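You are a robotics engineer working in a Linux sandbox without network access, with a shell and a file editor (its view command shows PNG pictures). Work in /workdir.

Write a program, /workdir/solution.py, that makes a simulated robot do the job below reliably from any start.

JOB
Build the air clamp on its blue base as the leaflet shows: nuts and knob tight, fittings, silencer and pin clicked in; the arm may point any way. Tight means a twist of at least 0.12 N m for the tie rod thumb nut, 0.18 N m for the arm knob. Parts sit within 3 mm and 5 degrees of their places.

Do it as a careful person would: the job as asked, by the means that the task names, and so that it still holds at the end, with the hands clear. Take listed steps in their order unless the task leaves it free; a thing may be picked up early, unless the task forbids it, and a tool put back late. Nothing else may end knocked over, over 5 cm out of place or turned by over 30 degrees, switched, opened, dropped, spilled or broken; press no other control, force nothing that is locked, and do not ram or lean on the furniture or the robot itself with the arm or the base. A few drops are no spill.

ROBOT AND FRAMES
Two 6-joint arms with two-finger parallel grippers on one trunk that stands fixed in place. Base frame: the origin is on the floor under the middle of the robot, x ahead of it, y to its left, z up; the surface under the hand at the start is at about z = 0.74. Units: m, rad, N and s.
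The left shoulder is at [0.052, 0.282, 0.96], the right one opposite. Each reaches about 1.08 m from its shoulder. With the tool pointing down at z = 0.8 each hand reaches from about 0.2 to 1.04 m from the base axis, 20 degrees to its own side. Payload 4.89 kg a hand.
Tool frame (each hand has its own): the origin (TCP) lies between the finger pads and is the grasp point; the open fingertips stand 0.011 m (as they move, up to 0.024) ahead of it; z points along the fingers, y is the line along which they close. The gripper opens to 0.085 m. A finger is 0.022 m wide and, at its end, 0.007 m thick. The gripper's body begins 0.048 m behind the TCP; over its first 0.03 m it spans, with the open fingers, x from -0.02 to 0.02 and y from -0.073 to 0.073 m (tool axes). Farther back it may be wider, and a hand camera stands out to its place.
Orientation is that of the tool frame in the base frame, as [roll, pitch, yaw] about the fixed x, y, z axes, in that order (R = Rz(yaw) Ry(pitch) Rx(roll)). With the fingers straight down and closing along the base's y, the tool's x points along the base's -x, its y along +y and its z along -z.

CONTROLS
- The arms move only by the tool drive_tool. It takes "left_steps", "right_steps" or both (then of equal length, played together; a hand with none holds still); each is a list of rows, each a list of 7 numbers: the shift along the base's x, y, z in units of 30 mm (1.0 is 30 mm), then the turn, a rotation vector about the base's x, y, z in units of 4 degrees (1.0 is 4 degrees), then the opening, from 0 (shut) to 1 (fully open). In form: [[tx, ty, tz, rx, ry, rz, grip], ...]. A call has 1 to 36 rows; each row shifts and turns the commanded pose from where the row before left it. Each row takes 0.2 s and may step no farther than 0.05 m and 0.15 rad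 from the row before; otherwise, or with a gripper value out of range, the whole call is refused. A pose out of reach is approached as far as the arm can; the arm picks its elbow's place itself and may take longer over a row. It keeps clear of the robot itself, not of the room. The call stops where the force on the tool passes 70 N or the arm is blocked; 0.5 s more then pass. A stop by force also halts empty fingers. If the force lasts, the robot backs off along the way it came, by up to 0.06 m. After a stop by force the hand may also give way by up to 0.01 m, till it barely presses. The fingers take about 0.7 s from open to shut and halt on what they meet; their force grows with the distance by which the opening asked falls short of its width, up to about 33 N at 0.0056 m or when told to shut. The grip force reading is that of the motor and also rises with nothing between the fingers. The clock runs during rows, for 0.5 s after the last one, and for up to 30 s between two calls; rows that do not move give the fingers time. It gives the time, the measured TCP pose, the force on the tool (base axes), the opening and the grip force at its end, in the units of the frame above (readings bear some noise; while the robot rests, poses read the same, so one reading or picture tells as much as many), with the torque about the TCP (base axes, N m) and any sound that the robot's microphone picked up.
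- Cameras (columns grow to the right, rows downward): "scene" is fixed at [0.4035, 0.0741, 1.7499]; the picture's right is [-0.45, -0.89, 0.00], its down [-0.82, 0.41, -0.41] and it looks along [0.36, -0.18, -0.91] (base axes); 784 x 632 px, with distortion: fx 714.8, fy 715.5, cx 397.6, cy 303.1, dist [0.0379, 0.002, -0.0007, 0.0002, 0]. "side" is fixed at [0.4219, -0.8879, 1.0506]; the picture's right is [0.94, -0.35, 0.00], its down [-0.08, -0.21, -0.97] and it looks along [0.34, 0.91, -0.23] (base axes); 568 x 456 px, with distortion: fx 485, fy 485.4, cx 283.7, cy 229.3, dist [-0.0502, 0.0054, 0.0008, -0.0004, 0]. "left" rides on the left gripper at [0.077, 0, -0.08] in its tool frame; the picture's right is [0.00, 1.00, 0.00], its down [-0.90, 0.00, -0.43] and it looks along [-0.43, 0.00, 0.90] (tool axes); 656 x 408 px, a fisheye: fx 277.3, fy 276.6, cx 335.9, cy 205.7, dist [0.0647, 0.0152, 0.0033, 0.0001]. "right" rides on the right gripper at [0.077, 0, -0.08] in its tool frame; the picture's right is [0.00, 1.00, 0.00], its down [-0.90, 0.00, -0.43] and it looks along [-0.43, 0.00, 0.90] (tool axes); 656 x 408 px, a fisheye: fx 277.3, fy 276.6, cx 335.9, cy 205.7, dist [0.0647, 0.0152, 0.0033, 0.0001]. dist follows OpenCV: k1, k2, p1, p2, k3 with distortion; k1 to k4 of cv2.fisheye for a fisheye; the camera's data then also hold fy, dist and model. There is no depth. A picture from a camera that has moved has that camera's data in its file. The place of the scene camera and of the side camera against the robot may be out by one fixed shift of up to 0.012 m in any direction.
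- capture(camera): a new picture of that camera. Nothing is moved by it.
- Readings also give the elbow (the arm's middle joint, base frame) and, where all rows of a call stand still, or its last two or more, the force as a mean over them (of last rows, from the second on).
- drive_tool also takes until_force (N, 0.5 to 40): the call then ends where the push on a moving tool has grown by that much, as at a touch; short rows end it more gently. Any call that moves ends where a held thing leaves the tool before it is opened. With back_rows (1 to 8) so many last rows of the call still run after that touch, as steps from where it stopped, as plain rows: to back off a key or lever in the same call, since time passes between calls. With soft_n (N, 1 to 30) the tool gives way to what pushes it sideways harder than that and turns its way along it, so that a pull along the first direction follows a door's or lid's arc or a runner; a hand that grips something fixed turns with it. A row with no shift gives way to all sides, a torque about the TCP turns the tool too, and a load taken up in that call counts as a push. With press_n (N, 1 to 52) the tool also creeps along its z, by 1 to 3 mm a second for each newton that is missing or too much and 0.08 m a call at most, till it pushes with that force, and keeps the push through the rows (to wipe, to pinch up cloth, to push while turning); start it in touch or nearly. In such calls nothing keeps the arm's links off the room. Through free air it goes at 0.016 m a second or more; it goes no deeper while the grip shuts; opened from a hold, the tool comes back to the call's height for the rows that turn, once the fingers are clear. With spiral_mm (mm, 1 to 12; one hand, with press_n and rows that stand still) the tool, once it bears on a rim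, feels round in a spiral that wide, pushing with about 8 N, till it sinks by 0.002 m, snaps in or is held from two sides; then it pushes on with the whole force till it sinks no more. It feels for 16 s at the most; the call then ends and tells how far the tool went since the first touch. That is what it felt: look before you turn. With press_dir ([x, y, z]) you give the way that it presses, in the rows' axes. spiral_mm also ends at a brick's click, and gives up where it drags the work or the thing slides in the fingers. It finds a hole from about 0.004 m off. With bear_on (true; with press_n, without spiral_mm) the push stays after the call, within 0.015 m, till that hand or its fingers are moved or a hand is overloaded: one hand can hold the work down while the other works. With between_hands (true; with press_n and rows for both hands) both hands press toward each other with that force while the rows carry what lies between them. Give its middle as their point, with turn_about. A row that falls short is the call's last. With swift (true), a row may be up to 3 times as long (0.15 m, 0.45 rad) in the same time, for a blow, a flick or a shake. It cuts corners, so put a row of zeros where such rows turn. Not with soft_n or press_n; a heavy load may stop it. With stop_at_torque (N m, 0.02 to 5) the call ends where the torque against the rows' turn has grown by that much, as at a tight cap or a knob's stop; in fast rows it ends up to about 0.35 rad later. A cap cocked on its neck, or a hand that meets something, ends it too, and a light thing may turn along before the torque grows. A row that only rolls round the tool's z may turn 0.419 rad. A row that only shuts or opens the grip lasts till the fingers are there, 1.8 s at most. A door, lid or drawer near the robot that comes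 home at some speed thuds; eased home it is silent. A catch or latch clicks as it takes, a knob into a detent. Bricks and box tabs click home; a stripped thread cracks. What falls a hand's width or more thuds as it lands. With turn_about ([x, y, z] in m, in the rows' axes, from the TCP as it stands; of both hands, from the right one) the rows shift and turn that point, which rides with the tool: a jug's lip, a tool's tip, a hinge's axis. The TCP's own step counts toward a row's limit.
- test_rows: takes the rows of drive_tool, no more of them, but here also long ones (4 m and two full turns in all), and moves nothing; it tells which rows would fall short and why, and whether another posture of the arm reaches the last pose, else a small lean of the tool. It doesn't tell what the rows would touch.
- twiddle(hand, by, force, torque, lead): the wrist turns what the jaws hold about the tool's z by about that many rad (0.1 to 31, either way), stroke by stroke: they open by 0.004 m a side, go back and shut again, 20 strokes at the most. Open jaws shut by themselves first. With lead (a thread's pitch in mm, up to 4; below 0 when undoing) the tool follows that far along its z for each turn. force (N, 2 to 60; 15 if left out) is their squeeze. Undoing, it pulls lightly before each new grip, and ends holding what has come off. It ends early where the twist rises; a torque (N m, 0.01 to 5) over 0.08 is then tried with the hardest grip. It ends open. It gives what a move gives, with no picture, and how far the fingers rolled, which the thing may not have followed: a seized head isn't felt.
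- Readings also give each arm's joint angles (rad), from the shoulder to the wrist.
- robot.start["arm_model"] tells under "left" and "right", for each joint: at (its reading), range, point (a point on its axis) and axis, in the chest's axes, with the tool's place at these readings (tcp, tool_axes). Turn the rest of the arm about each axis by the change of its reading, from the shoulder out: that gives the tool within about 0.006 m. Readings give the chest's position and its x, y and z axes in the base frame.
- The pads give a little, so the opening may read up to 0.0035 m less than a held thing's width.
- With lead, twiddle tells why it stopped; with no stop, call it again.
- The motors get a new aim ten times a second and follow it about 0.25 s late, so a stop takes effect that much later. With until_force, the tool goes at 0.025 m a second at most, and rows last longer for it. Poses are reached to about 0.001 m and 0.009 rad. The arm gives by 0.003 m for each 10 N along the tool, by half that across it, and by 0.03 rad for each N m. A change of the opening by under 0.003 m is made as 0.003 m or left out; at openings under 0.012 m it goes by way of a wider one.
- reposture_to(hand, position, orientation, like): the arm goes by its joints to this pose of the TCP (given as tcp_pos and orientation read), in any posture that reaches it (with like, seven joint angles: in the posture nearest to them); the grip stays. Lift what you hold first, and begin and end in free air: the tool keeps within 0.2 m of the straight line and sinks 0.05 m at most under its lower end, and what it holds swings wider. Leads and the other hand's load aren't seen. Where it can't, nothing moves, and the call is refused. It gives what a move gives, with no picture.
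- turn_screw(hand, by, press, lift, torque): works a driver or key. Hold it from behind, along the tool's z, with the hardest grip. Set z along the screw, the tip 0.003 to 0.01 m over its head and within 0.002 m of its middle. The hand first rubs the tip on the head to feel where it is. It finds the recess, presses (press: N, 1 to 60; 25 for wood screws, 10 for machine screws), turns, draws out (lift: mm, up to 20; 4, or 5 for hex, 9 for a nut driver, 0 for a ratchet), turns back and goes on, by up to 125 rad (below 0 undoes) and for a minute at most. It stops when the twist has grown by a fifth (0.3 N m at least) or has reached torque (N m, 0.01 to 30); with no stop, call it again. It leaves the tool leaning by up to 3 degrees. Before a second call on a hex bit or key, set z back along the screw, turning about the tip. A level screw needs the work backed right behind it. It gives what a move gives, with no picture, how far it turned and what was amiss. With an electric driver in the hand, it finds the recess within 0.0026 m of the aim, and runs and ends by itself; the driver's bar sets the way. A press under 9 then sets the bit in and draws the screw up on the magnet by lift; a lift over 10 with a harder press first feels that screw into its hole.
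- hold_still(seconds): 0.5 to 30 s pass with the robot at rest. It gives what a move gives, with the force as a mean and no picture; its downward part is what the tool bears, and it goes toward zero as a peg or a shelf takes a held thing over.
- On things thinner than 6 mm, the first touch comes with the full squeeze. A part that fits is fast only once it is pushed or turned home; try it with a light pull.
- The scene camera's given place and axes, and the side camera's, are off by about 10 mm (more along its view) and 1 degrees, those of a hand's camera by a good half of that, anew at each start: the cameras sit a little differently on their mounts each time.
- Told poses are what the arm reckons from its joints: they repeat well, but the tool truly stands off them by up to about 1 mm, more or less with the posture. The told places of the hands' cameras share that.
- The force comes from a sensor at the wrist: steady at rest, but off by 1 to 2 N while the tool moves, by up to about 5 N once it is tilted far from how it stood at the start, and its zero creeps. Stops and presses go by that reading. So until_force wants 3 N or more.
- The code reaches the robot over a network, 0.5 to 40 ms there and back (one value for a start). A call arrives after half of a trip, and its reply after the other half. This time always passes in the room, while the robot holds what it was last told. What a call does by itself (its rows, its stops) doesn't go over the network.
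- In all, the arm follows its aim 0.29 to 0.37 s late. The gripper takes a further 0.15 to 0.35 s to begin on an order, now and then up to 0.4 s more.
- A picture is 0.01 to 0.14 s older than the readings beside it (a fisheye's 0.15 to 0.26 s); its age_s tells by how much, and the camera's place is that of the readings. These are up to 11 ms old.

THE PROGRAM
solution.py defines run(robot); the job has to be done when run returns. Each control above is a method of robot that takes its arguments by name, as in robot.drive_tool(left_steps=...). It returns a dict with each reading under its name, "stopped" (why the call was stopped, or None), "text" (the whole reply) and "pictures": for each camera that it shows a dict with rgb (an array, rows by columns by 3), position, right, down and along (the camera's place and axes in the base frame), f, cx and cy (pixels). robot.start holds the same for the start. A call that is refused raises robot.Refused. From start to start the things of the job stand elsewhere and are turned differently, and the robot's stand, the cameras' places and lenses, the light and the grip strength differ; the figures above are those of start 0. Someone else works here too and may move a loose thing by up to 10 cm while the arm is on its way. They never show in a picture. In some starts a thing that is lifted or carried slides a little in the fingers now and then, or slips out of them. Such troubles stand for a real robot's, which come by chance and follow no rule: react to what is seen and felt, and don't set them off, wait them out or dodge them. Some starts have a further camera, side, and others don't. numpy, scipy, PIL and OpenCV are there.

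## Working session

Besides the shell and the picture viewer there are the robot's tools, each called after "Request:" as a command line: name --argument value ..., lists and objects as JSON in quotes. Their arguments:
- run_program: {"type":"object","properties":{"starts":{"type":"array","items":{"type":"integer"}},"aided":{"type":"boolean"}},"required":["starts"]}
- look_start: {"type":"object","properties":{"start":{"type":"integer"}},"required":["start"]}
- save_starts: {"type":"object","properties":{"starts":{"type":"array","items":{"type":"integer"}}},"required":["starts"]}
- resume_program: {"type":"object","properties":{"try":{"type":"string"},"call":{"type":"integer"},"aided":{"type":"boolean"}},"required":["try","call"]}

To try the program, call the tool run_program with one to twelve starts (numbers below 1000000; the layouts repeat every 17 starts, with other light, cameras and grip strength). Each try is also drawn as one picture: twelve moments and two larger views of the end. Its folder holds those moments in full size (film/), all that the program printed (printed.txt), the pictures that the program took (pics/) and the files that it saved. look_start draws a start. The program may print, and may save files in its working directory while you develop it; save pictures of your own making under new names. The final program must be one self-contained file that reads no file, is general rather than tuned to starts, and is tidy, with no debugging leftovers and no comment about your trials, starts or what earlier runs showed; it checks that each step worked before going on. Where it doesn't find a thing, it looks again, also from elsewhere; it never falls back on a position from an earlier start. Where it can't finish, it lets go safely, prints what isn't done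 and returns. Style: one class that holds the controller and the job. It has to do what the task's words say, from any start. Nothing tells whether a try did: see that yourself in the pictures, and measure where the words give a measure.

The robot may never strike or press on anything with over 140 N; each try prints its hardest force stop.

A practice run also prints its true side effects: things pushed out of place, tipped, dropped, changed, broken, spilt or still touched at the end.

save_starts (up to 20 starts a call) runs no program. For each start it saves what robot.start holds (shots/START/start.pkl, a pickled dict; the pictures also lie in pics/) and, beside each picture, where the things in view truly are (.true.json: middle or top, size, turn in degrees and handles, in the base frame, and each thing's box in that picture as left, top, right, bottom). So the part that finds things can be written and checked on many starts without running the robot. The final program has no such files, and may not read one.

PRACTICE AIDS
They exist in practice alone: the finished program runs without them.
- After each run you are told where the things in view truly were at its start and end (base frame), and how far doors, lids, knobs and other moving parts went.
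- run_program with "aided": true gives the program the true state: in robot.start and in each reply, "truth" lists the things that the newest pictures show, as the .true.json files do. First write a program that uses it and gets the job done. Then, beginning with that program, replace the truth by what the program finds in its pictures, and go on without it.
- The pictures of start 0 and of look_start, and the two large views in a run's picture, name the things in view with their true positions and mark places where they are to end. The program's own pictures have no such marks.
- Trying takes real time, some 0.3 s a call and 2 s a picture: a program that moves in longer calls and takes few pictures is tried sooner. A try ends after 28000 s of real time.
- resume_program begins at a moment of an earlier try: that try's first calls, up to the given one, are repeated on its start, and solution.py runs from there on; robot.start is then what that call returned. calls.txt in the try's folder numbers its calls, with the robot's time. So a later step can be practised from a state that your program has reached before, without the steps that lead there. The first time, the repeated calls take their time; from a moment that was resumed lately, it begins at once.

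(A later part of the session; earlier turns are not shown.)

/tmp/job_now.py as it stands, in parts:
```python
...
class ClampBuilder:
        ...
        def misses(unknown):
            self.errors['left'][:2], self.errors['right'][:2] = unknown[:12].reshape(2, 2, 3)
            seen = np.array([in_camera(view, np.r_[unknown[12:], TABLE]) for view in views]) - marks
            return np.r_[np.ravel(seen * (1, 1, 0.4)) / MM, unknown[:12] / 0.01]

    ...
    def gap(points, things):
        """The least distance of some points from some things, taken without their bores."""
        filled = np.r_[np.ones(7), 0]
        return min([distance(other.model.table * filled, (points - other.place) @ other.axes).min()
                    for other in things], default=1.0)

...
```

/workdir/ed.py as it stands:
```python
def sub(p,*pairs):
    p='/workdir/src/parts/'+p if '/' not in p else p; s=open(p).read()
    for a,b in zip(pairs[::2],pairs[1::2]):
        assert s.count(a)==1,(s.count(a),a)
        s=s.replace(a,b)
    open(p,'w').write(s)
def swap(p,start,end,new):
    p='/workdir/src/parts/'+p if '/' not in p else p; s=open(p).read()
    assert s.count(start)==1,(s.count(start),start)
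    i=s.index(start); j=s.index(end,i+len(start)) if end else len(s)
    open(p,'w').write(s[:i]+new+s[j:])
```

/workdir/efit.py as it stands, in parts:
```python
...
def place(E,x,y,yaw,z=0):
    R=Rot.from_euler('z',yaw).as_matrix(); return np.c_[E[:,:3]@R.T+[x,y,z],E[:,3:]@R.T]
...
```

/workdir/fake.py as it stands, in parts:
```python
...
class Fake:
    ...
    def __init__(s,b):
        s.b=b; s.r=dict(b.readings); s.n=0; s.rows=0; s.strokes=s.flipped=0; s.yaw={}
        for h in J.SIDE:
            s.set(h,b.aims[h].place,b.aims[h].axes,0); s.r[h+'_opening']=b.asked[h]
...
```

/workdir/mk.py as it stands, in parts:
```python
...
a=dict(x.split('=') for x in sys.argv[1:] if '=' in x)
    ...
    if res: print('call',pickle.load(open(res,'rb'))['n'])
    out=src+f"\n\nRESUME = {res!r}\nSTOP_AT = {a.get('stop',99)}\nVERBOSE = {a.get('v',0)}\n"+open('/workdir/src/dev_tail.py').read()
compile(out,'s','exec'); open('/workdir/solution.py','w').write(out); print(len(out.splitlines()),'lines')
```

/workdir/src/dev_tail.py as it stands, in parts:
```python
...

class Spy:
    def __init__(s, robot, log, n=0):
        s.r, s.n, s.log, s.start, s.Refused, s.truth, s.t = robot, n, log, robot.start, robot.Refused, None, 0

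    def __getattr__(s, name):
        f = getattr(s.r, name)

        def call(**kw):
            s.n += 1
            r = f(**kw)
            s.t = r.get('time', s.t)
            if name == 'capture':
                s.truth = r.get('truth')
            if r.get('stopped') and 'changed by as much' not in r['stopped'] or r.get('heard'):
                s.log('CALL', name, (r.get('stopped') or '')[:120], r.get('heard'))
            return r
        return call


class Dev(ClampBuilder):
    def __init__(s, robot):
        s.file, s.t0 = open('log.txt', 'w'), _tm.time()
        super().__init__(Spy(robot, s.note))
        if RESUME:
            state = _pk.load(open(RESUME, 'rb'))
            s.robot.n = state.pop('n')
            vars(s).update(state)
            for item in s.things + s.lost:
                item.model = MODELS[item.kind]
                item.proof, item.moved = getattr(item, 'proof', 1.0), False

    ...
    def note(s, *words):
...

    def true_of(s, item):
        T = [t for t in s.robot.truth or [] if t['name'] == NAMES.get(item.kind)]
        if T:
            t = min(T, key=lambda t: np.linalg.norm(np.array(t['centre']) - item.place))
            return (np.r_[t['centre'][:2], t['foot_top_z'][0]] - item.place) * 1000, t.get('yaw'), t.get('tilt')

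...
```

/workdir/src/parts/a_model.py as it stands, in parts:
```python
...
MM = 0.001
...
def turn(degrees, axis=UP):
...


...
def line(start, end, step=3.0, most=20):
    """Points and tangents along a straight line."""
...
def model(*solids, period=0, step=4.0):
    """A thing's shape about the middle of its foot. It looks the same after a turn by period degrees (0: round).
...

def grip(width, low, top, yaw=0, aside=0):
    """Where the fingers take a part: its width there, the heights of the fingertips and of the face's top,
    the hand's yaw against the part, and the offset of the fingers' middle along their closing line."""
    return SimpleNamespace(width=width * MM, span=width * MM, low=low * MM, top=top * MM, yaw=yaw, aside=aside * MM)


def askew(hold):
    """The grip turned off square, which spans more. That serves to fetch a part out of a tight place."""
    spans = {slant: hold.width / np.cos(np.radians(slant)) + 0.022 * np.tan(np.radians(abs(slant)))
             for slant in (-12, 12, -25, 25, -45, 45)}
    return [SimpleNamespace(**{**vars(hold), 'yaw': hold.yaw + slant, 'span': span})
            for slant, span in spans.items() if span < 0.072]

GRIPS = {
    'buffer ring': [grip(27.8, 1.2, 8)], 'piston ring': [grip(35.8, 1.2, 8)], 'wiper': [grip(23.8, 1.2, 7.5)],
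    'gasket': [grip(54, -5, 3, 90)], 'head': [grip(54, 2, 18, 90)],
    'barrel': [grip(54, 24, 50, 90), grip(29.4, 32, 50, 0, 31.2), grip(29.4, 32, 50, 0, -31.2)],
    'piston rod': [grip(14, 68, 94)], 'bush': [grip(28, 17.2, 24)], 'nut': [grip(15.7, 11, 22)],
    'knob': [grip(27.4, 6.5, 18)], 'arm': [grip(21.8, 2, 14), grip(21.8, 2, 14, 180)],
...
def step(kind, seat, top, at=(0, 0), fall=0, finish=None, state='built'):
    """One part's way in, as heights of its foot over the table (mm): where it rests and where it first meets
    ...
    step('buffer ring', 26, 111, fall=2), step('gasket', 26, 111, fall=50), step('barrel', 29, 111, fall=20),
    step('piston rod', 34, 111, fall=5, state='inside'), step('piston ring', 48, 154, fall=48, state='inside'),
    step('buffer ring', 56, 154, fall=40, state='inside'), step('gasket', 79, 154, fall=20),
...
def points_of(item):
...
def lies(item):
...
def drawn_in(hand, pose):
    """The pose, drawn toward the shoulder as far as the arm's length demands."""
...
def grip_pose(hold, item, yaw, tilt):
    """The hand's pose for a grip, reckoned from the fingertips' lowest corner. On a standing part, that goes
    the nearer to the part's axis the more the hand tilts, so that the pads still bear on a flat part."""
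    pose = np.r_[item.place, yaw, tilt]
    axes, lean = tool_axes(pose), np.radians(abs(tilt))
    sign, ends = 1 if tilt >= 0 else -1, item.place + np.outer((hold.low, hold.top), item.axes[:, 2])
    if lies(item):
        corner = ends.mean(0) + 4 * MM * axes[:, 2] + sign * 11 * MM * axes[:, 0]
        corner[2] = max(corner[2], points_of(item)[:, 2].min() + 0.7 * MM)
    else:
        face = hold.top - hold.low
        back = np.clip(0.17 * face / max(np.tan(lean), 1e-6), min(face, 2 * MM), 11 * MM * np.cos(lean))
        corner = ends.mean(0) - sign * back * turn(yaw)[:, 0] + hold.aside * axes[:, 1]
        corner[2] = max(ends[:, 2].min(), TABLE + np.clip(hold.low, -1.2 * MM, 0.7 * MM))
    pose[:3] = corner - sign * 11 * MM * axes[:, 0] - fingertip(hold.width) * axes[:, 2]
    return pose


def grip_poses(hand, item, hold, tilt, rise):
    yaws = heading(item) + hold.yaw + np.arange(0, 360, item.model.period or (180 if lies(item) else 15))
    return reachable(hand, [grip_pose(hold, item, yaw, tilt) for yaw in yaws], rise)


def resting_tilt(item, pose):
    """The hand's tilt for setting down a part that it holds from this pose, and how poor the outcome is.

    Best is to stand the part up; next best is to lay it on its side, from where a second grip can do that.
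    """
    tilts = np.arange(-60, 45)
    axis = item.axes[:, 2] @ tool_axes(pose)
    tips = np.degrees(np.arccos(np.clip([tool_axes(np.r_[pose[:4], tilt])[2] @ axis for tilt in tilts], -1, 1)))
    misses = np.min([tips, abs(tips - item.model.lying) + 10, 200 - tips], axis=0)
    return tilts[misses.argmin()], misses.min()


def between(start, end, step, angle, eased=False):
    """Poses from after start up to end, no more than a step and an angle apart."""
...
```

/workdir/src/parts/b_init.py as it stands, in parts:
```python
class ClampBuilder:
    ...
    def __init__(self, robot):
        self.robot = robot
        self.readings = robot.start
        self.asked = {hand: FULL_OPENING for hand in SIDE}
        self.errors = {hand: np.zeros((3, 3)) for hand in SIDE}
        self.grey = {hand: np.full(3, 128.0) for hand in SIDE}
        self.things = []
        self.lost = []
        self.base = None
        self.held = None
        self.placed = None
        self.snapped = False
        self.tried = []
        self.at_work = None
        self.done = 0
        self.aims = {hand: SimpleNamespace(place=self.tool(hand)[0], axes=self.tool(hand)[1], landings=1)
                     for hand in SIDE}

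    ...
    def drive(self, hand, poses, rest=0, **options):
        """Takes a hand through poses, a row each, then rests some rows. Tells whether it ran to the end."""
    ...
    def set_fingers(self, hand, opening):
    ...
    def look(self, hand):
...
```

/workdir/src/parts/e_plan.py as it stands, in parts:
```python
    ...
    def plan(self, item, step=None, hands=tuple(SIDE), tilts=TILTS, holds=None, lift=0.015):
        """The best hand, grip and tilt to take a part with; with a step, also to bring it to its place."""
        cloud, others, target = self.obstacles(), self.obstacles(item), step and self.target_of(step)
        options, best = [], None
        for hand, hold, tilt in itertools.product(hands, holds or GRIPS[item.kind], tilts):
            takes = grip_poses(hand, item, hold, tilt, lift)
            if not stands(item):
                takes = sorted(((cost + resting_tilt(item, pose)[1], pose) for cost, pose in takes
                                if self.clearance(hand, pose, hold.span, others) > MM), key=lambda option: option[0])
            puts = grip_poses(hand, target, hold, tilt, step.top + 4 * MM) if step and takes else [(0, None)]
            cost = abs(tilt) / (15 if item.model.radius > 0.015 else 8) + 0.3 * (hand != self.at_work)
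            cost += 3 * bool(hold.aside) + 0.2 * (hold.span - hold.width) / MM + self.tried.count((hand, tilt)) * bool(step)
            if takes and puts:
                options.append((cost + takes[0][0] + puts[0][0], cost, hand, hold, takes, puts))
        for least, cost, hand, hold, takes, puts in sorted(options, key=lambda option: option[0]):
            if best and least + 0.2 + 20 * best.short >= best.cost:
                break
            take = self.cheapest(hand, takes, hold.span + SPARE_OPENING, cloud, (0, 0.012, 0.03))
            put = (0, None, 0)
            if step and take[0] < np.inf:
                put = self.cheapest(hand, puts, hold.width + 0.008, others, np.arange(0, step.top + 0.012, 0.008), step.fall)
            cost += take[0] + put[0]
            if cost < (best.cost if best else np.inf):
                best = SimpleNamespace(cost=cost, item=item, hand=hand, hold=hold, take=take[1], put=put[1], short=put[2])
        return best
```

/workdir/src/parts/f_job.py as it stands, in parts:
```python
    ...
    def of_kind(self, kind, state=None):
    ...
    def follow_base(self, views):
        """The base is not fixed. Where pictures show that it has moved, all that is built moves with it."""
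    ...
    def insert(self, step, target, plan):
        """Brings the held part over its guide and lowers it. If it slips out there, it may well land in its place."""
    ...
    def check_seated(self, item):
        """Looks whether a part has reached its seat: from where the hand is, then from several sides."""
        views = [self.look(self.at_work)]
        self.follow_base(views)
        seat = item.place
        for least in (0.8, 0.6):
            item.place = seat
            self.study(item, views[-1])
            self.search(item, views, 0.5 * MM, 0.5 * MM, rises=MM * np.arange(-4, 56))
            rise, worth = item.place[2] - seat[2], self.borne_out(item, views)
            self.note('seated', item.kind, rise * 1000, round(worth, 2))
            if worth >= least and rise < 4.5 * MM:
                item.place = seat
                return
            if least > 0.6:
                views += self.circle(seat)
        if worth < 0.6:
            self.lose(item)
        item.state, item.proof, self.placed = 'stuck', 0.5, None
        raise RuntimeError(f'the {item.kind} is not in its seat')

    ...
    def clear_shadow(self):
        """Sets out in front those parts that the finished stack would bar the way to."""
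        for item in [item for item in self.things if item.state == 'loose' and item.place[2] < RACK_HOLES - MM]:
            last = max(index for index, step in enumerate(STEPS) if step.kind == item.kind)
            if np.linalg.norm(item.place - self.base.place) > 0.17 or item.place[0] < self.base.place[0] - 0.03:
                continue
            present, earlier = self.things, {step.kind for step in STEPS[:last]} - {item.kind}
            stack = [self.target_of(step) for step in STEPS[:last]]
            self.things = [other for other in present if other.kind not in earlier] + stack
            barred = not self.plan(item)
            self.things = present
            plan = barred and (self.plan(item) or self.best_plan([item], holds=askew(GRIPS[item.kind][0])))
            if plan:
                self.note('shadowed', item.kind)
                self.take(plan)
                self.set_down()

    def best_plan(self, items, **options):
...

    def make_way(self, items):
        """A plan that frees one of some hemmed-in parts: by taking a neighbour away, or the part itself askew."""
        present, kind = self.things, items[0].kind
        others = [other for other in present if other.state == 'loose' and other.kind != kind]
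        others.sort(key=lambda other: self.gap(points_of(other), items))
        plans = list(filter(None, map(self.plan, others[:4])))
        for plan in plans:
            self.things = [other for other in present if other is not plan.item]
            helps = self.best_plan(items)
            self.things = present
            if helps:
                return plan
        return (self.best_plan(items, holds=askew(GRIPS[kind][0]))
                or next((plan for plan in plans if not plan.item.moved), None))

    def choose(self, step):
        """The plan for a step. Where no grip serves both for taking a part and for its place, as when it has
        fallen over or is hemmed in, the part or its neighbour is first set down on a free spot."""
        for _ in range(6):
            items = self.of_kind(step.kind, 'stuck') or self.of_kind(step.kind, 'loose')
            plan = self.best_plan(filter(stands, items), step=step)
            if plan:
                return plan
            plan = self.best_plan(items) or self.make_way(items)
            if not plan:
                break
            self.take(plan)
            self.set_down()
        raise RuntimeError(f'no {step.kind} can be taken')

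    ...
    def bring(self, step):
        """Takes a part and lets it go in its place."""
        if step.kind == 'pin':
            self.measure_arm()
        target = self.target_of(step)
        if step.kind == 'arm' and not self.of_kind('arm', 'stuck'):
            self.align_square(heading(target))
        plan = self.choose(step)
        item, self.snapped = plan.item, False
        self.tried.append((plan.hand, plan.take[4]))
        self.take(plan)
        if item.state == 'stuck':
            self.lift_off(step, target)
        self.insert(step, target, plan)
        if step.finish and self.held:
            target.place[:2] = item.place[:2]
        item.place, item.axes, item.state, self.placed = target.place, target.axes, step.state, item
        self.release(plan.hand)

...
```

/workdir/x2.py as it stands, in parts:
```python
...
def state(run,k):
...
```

View /workdir/v/a.png

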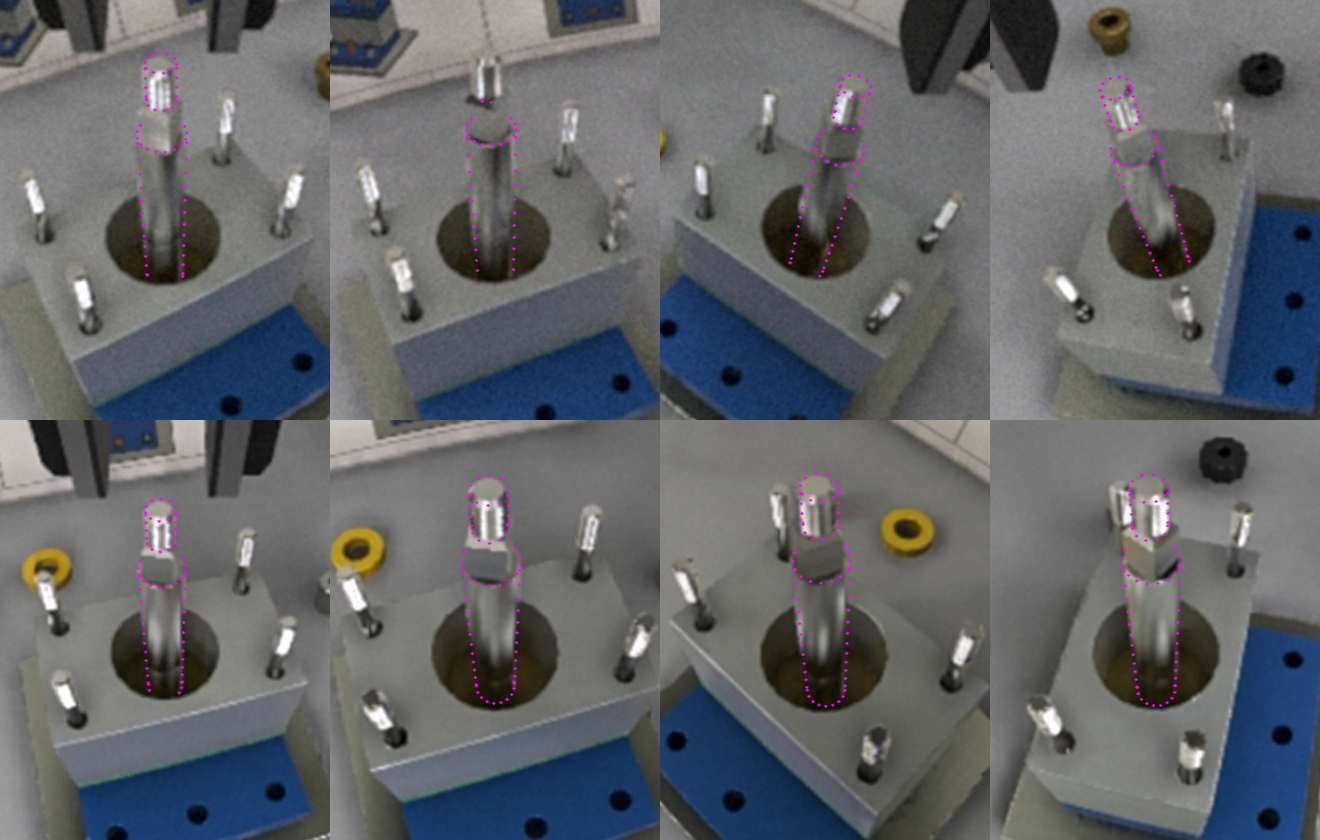

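```bash
cd /workdir && cp -r src/parts src/parts_v038 && python - <<'E'
from ed import *
swap('a_model.py','def grip(width','GRIPS = {','''def grip(width, low, top, yaw=0, aside=0):
    """Where the fingers take a part: its width there, the heights of the fingertips and of the face's top,
    the hand's yaw against the part, and the offset of the fingers' middle along their closing line."""
    return SimpleNamespace(width=width * MM, span=width * MM, low=low * MM, top=top * MM, yaw=yaw, aside=aside * MM, ahead=0)


def changed(original, **changes):
    return SimpleNamespace(**{**vars(original), **changes})


''')
sub('a_model.py','''def grip_poses(hand''','''def fetching_grips(item):
    """Grips that serve only to fetch a part out of a tight place: turned off square, so that they span more,
    and, on a lying part, shifted to the pads' edges or taken over its ends."""
    hold, height = GRIPS[item.kind][0], item.model.height
    holds = [changed(hold, yaw=hold.yaw + np.degrees(slant), span=hold.width / np.cos(slant) + 0.022 * np.tan(abs(slant)))
             for slant in np.radians((-12, 12, -25, 25, -45, 45))]
    if lies(item):
        holds += [hold, changed(hold, width=height, span=height + MM, low=0, top=height, yaw=90)]
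        holds = [changed(hold, ahead=ahead * MM) for hold in holds for ahead in (0, -7, 7)]
    return [hold for hold in holds if hold.span < 0.072]


def grip_poses(hand''',
"corner = ends.mean(0) + 4 * MM * axes[:, 2] + sign * 11 * MM * axes[:, 0]",
"corner = ends.mean(0) + 4 * MM * axes[:, 2] + sign * 11 * MM * axes[:, 0] + hold.ahead * turn(yaw)[:, 0]",
"    return tilts[misses.argmin()], misses.min()","    return tilts[(misses + abs(tilts) / 100).argmin()], misses.min()",
"step('piston rod', 34, 111, fall=5, state='inside')","step('piston rod', 34, 111, state='inside')")
sub('e_plan.py',"cost += 3 * bool(hold.aside) + 0.2 * (hold.span - hold.width) / MM + self.tried.count((hand, tilt)) * bool(step)",
"cost += 3 * bool(hold.aside) + 0.2 * (hold.span - hold.width + abs(hold.ahead)) / MM\n            cost += self.tried.count((hand, tilt)) if step else 0")
sub('f_job.py',"(self.plan(item) or self.best_plan([item], holds=askew(GRIPS[item.kind][0])))","(self.plan(item) or self.plan(item, holds=fetching_grips(item)))")
swap('f_job.py','    def make_way','    def choose','''    def make_way(self, item):
        """A plan that frees a hemmed-in part: by fetching it with a makeshift grip, or by taking a neighbour away."""
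        present = self.things
        others = [other for other in present if other.state == 'loose' and other is not item
                  and self.gap(points_of(other), [item]) < 0.1]
        others.sort(key=lambda other: self.gap(points_of(other), [item]))
        plans, fetch = list(filter(None, map(self.plan, others[:4]))), self.plan(item, holds=fetching_grips(item))
        for plan in plans if not fetch or fetch.hold.span > fetch.hold.width + MM else ():
            self.things = [other for other in present if other is not plan.item]
            helps = self.plan(item)
            self.things = present
            if helps:
                return plan
        return fetch or next((plan for plan in plans if not plan.item.moved), None)

''')
sub('f_job.py',"plan = self.best_plan(items) or self.make_way(items)","plan = self.best_plan(items) or next(filter(None, map(self.make_way, items)), None)",
'''        """Looks whether a part has reached its seat: from where the hand is, then from several sides."""
        views = [self.look(self.at_work)]
        self.follow_base(views)
        seat = item.place
''','''        """Unless the hand has set a part right on its seat, looks whether it has slid down there: from where
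        the hand is, then from several sides."""
        views = [self.look(self.at_work)]
        self.follow_base(views)
        if self.set_home:
            return
        seat = item.place
''',
'''        if step.finish and self.held:
            target.place[:2] = item.place[:2]
''','''        self.set_home = self.held and item.place[2] < target.place[2] + 2.5 * MM
        if step.finish and self.held:
            target.place[:2] = item.place[:2]
''')
sub('b_init.py',"        self.snapped = False\n","        self.set_home = False\n        self.snapped = False\n")
sub('/workdir/src/dev_tail.py','''    def true_of(s, item):''','''    def insert(s, step, target, plan):
        s.drop_now = s.rng.random() < DROPS * (1 if len(s.tried) == 1 else 0.15) * DROP_W.get(step.kind, 1)
        return super().insert(step, target, plan)

    def follow(s, hand, stations, opening=None):
        if getattr(s, 'drop_now', False) and s.held:
            s.drop_now, poses = False, []
            for start, end in zip(stations, stations[1:]):
                poses += [drawn_in(hand, pose) for pose in between(start, end, 0.03, 7, eased=True)]
            k = int(s.rng.integers(3, max(4, min(16, len(poses) - 2))))
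            s.note('FORCED DROP', s.held.item.kind, k, len(poses))
            s.drive(hand, poses[:k - 2])
            s.asked[hand] = s.held.width + 0.008
            s.drive(hand, poses[k - 2:k + 2], rest=1)
            s.set_fingers(hand, 0)
        super().follow(hand, stations, opening)

    def true_of(s, item):''',
"        super().__init__(Spy(robot, s.note))\n","        super().__init__(Spy(robot, s.note))\n        s.rng = np.random.default_rng(int(robot.start['pictures']['left']['rgb'].sum()) + SEED)\n",
"class Spy:","DROP_W = {'nut': 0.6, 'gasket': 0.7, 'buffer ring': 0.6}\n\n\nclass Spy:")
sub('/workdir/mk.py',"VERBOSE = {a.get('v',0)}\\n","VERBOSE = {a.get('v',0)}\\nDROPS = {a.get('drops',0)}\\nSEED = {a.get('seed',0)}\\n")
E
grep -n "askew" -r src/parts *.py | head; cat > /tmp/q3.py <<'E'
import sys; sys.path.insert(0,'/workdir')
from dv import *
from x2 import state
b=state('038_start21',13); it=b.of_kind('nut','loose')[0]; print(it.place,it.axes)
t=time.time(); p=b.make_way(it); print(time.time()-t,p.item.kind,p.hold,p.take,p.cost,J.resting_tilt(it,p.take))
E
python /tmp/q3.py; sed -n 1,80p fake.py
```

```text
solution.py:214:def askew(hold):
solution.py:1539:            plan = barred and (self.plan(item) or self.best_plan([item], holds=askew(GRIPS[item.kind][0])))
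solution.py:1550:        """A plan that frees one of some hemmed-in parts: by taking a neighbour away, or the part itself askew."""
solution.py:1561:        return (self.best_plan(items, holds=askew(GRIPS[kind][0]))
y6.py:14:        if not b.plan(it) and not b.plan(it,holds=J.askew(J.GRIPS[kind][0])): bad.append((y,round(it.place[0],3),round(it.place[1]-y,3),round(J.heading(it))))
y6.py:24:        if not b.plan(it) and not b.plan(it,holds=J.askew(J.GRIPS[kind][0])): m=J.middle_of(it); bad.append((y,round(m[0],3),round(m[1]-y,3),round(J.heading(it)),round(1000*b.gap(J.points_of(it),b.things[:1]))))
[ 0.695 -0.275  0.748] [[-0.    -0.977 -0.213]
 [-0.     0.213 -0.977]
 [ 1.    -0.    -0.   ]]
5.13267970085144 nut namespace(width=np.float64(0.0218), span=np.float64(0.0228), low=0, top=np.float64(0.0218), yaw=90, aside=0.0, ahead=-0.007) [  0.686  -0.285   0.768 -12.317   0.   ] 11.606521671161289 (np.int64(0), np.float64(10.000000001542503))
"""kinematic stand-in robot: exercises control flow and routes offline"""
from x2 import *
from scipy.spatial.transform import Rotation as Ro
class Fake:
    class Refused(Exception): pass
    def __init__(s,b):
        s.b=b; s.r=dict(b.readings); s.n=0; s.rows=0; s.strokes=s.flipped=0; s.yaw={}
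        for h in J.SIDE:
            s.set(h,b.aims[h].place,b.aims[h].axes,0); s.r[h+'_opening']=b.asked[h]
    def set(s,h,p,R,about):
        yaw=about+J.wrap(np.degrees(np.arctan2(-R[0,1],R[1,1]))-about); s.yaw[h]=yaw
        pose=np.r_[p,yaw,np.degrees(np.arctan2(-R[2,0],-R[2,2]))]; a=J.posture(h,pose)
        q=np.zeros(7); q[0]=-J.SIDE[h]*np.radians(a.bearing); q[6]=J.SIDE[h]*np.radians(yaw-a.bearing)
        s.r.update({h+'_tcp_pos':np.array(p),h+'_orientation':Ro.from_matrix(R).as_euler('xyz'),h+'_joint angles':q})
        if a.stretch>0.812 or abs(yaw-a.bearing)>175: print('   !! reach',h,pose,a.stretch,yaw-a.bearing)
    def drive_tool(s,left_steps=None,right_steps=None,**o):
        h='left' if left_steps else 'right'; rows=np.array(left_steps or right_steps); s.n+=1; s.rows+=len(rows); b=s.b
        assert len(rows)<=36 and np.linalg.norm(rows[:,:3],axis=1).max()*.03<=.05 and rows[:,6].min()>=0 and rows[:,6].max()<=1
        s.r=dict(s.r); s.r.update(stopped=None,text='',heard='')
        if o.get('until_force') and rows[0,6]==0 and not b.held: rows=rows[:-1]; s.r['stopped']='touch'
        if o.get('until_force') and b.held and J.STEPS[b.done].finish and rows[0,2]<0 and b.held.item.place[2]>.76 and np.linalg.norm((b.held.item.place-b.base.place)[:2])<.07:
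            if b.done==13 and not s.flipped: s.flipped=1
            else: rows[:,2]*=(b.held.item.place[2]-b.target_of(J.STEPS[b.done]).place[2])/(-rows[:,2].sum()*.03); s.r['stopped']='touch'
        if o.get('stop_at_torque'):
            s.strokes+=1
            if s.strokes>=7: rows=rows[:len(rows)//2]; s.r['stopped']='torque'
            if s.strokes>=8: s.strokes=0
        if o.get('press_n'): s.r['heard']='a snap'
        for row in rows:
            R=Ro.from_euler('xyz',s.r[h+'_orientation']).as_matrix(); w=np.radians(row[3:6]*4)
            assert np.linalg.norm(w)<=.15 or (np.linalg.norm(w)<=.419 and np.linalg.norm(np.cross(w,R[:,2]))<.01),w
            s.set(h,s.r[h+'_tcp_pos']+row[:3]*.03,cv2.Rodrigues(w)[0]@R,s.yaw[h])
        g=rows[-1,6]*.085; s.r[h+'_opening']=max(g,s.width-.001) if s.width and g<s.width else g
        return s.r
def prepared(run,k=0):
    b=state(run,k)
    for t in b.things: t.proof=1
    if not b.of_kind('arm'): b.things.append(J.thing('arm',[.7,.1,.74],J.turn(40)))
    f=b.robot=Fake(b); b.readings=f.r; f.width=0
    def wrapm(name,pre):
        g=getattr(b,name); setattr(b,name,lambda *a:(pre(*a),g(*a))[1])
    wrapm('reach_for',lambda p,*a:setattr(f,'width',p.hold.width)); wrapm('align_square',lambda *a:setattr(f,'width',.009)); wrapm('click',lambda *a:setattr(f,'width',0))
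    b.look=lambda h:None; b.confirm=lambda *a:True; b.slide_seen=lambda:0; b.follow_base=b.check_seated=lambda *a:None
    b.measure_arm=lambda:b.circle(b.of_kind('arm')[0].place); b.survey=lambda:None
    b.mark=lambda:None
    b.note=lambda *w: (w[0] in('TROUBLE','shadowed','set down') or w[0]=='route' and w[1]<0) and print('  ',b.done,*w,flush=True)
    return b
if __name__=='__main__':
    for i in eval(sys.argv[1]):
        b=prepared(f'{sys.argv[2]}_start{i}'); t=time.time(); b.build(); print(i,'calls',b.robot.n,'rows',b.robot.rows,round(time.time()-t),'s',flush=True)
```

```bash
cd /workdir && sed -i 's/J.askew(J.GRIPS\[kind\]\[0\])/J.fetching_grips(it)/' y6.py && python mk.py drops=0.4
```

```text
1831 lines
```

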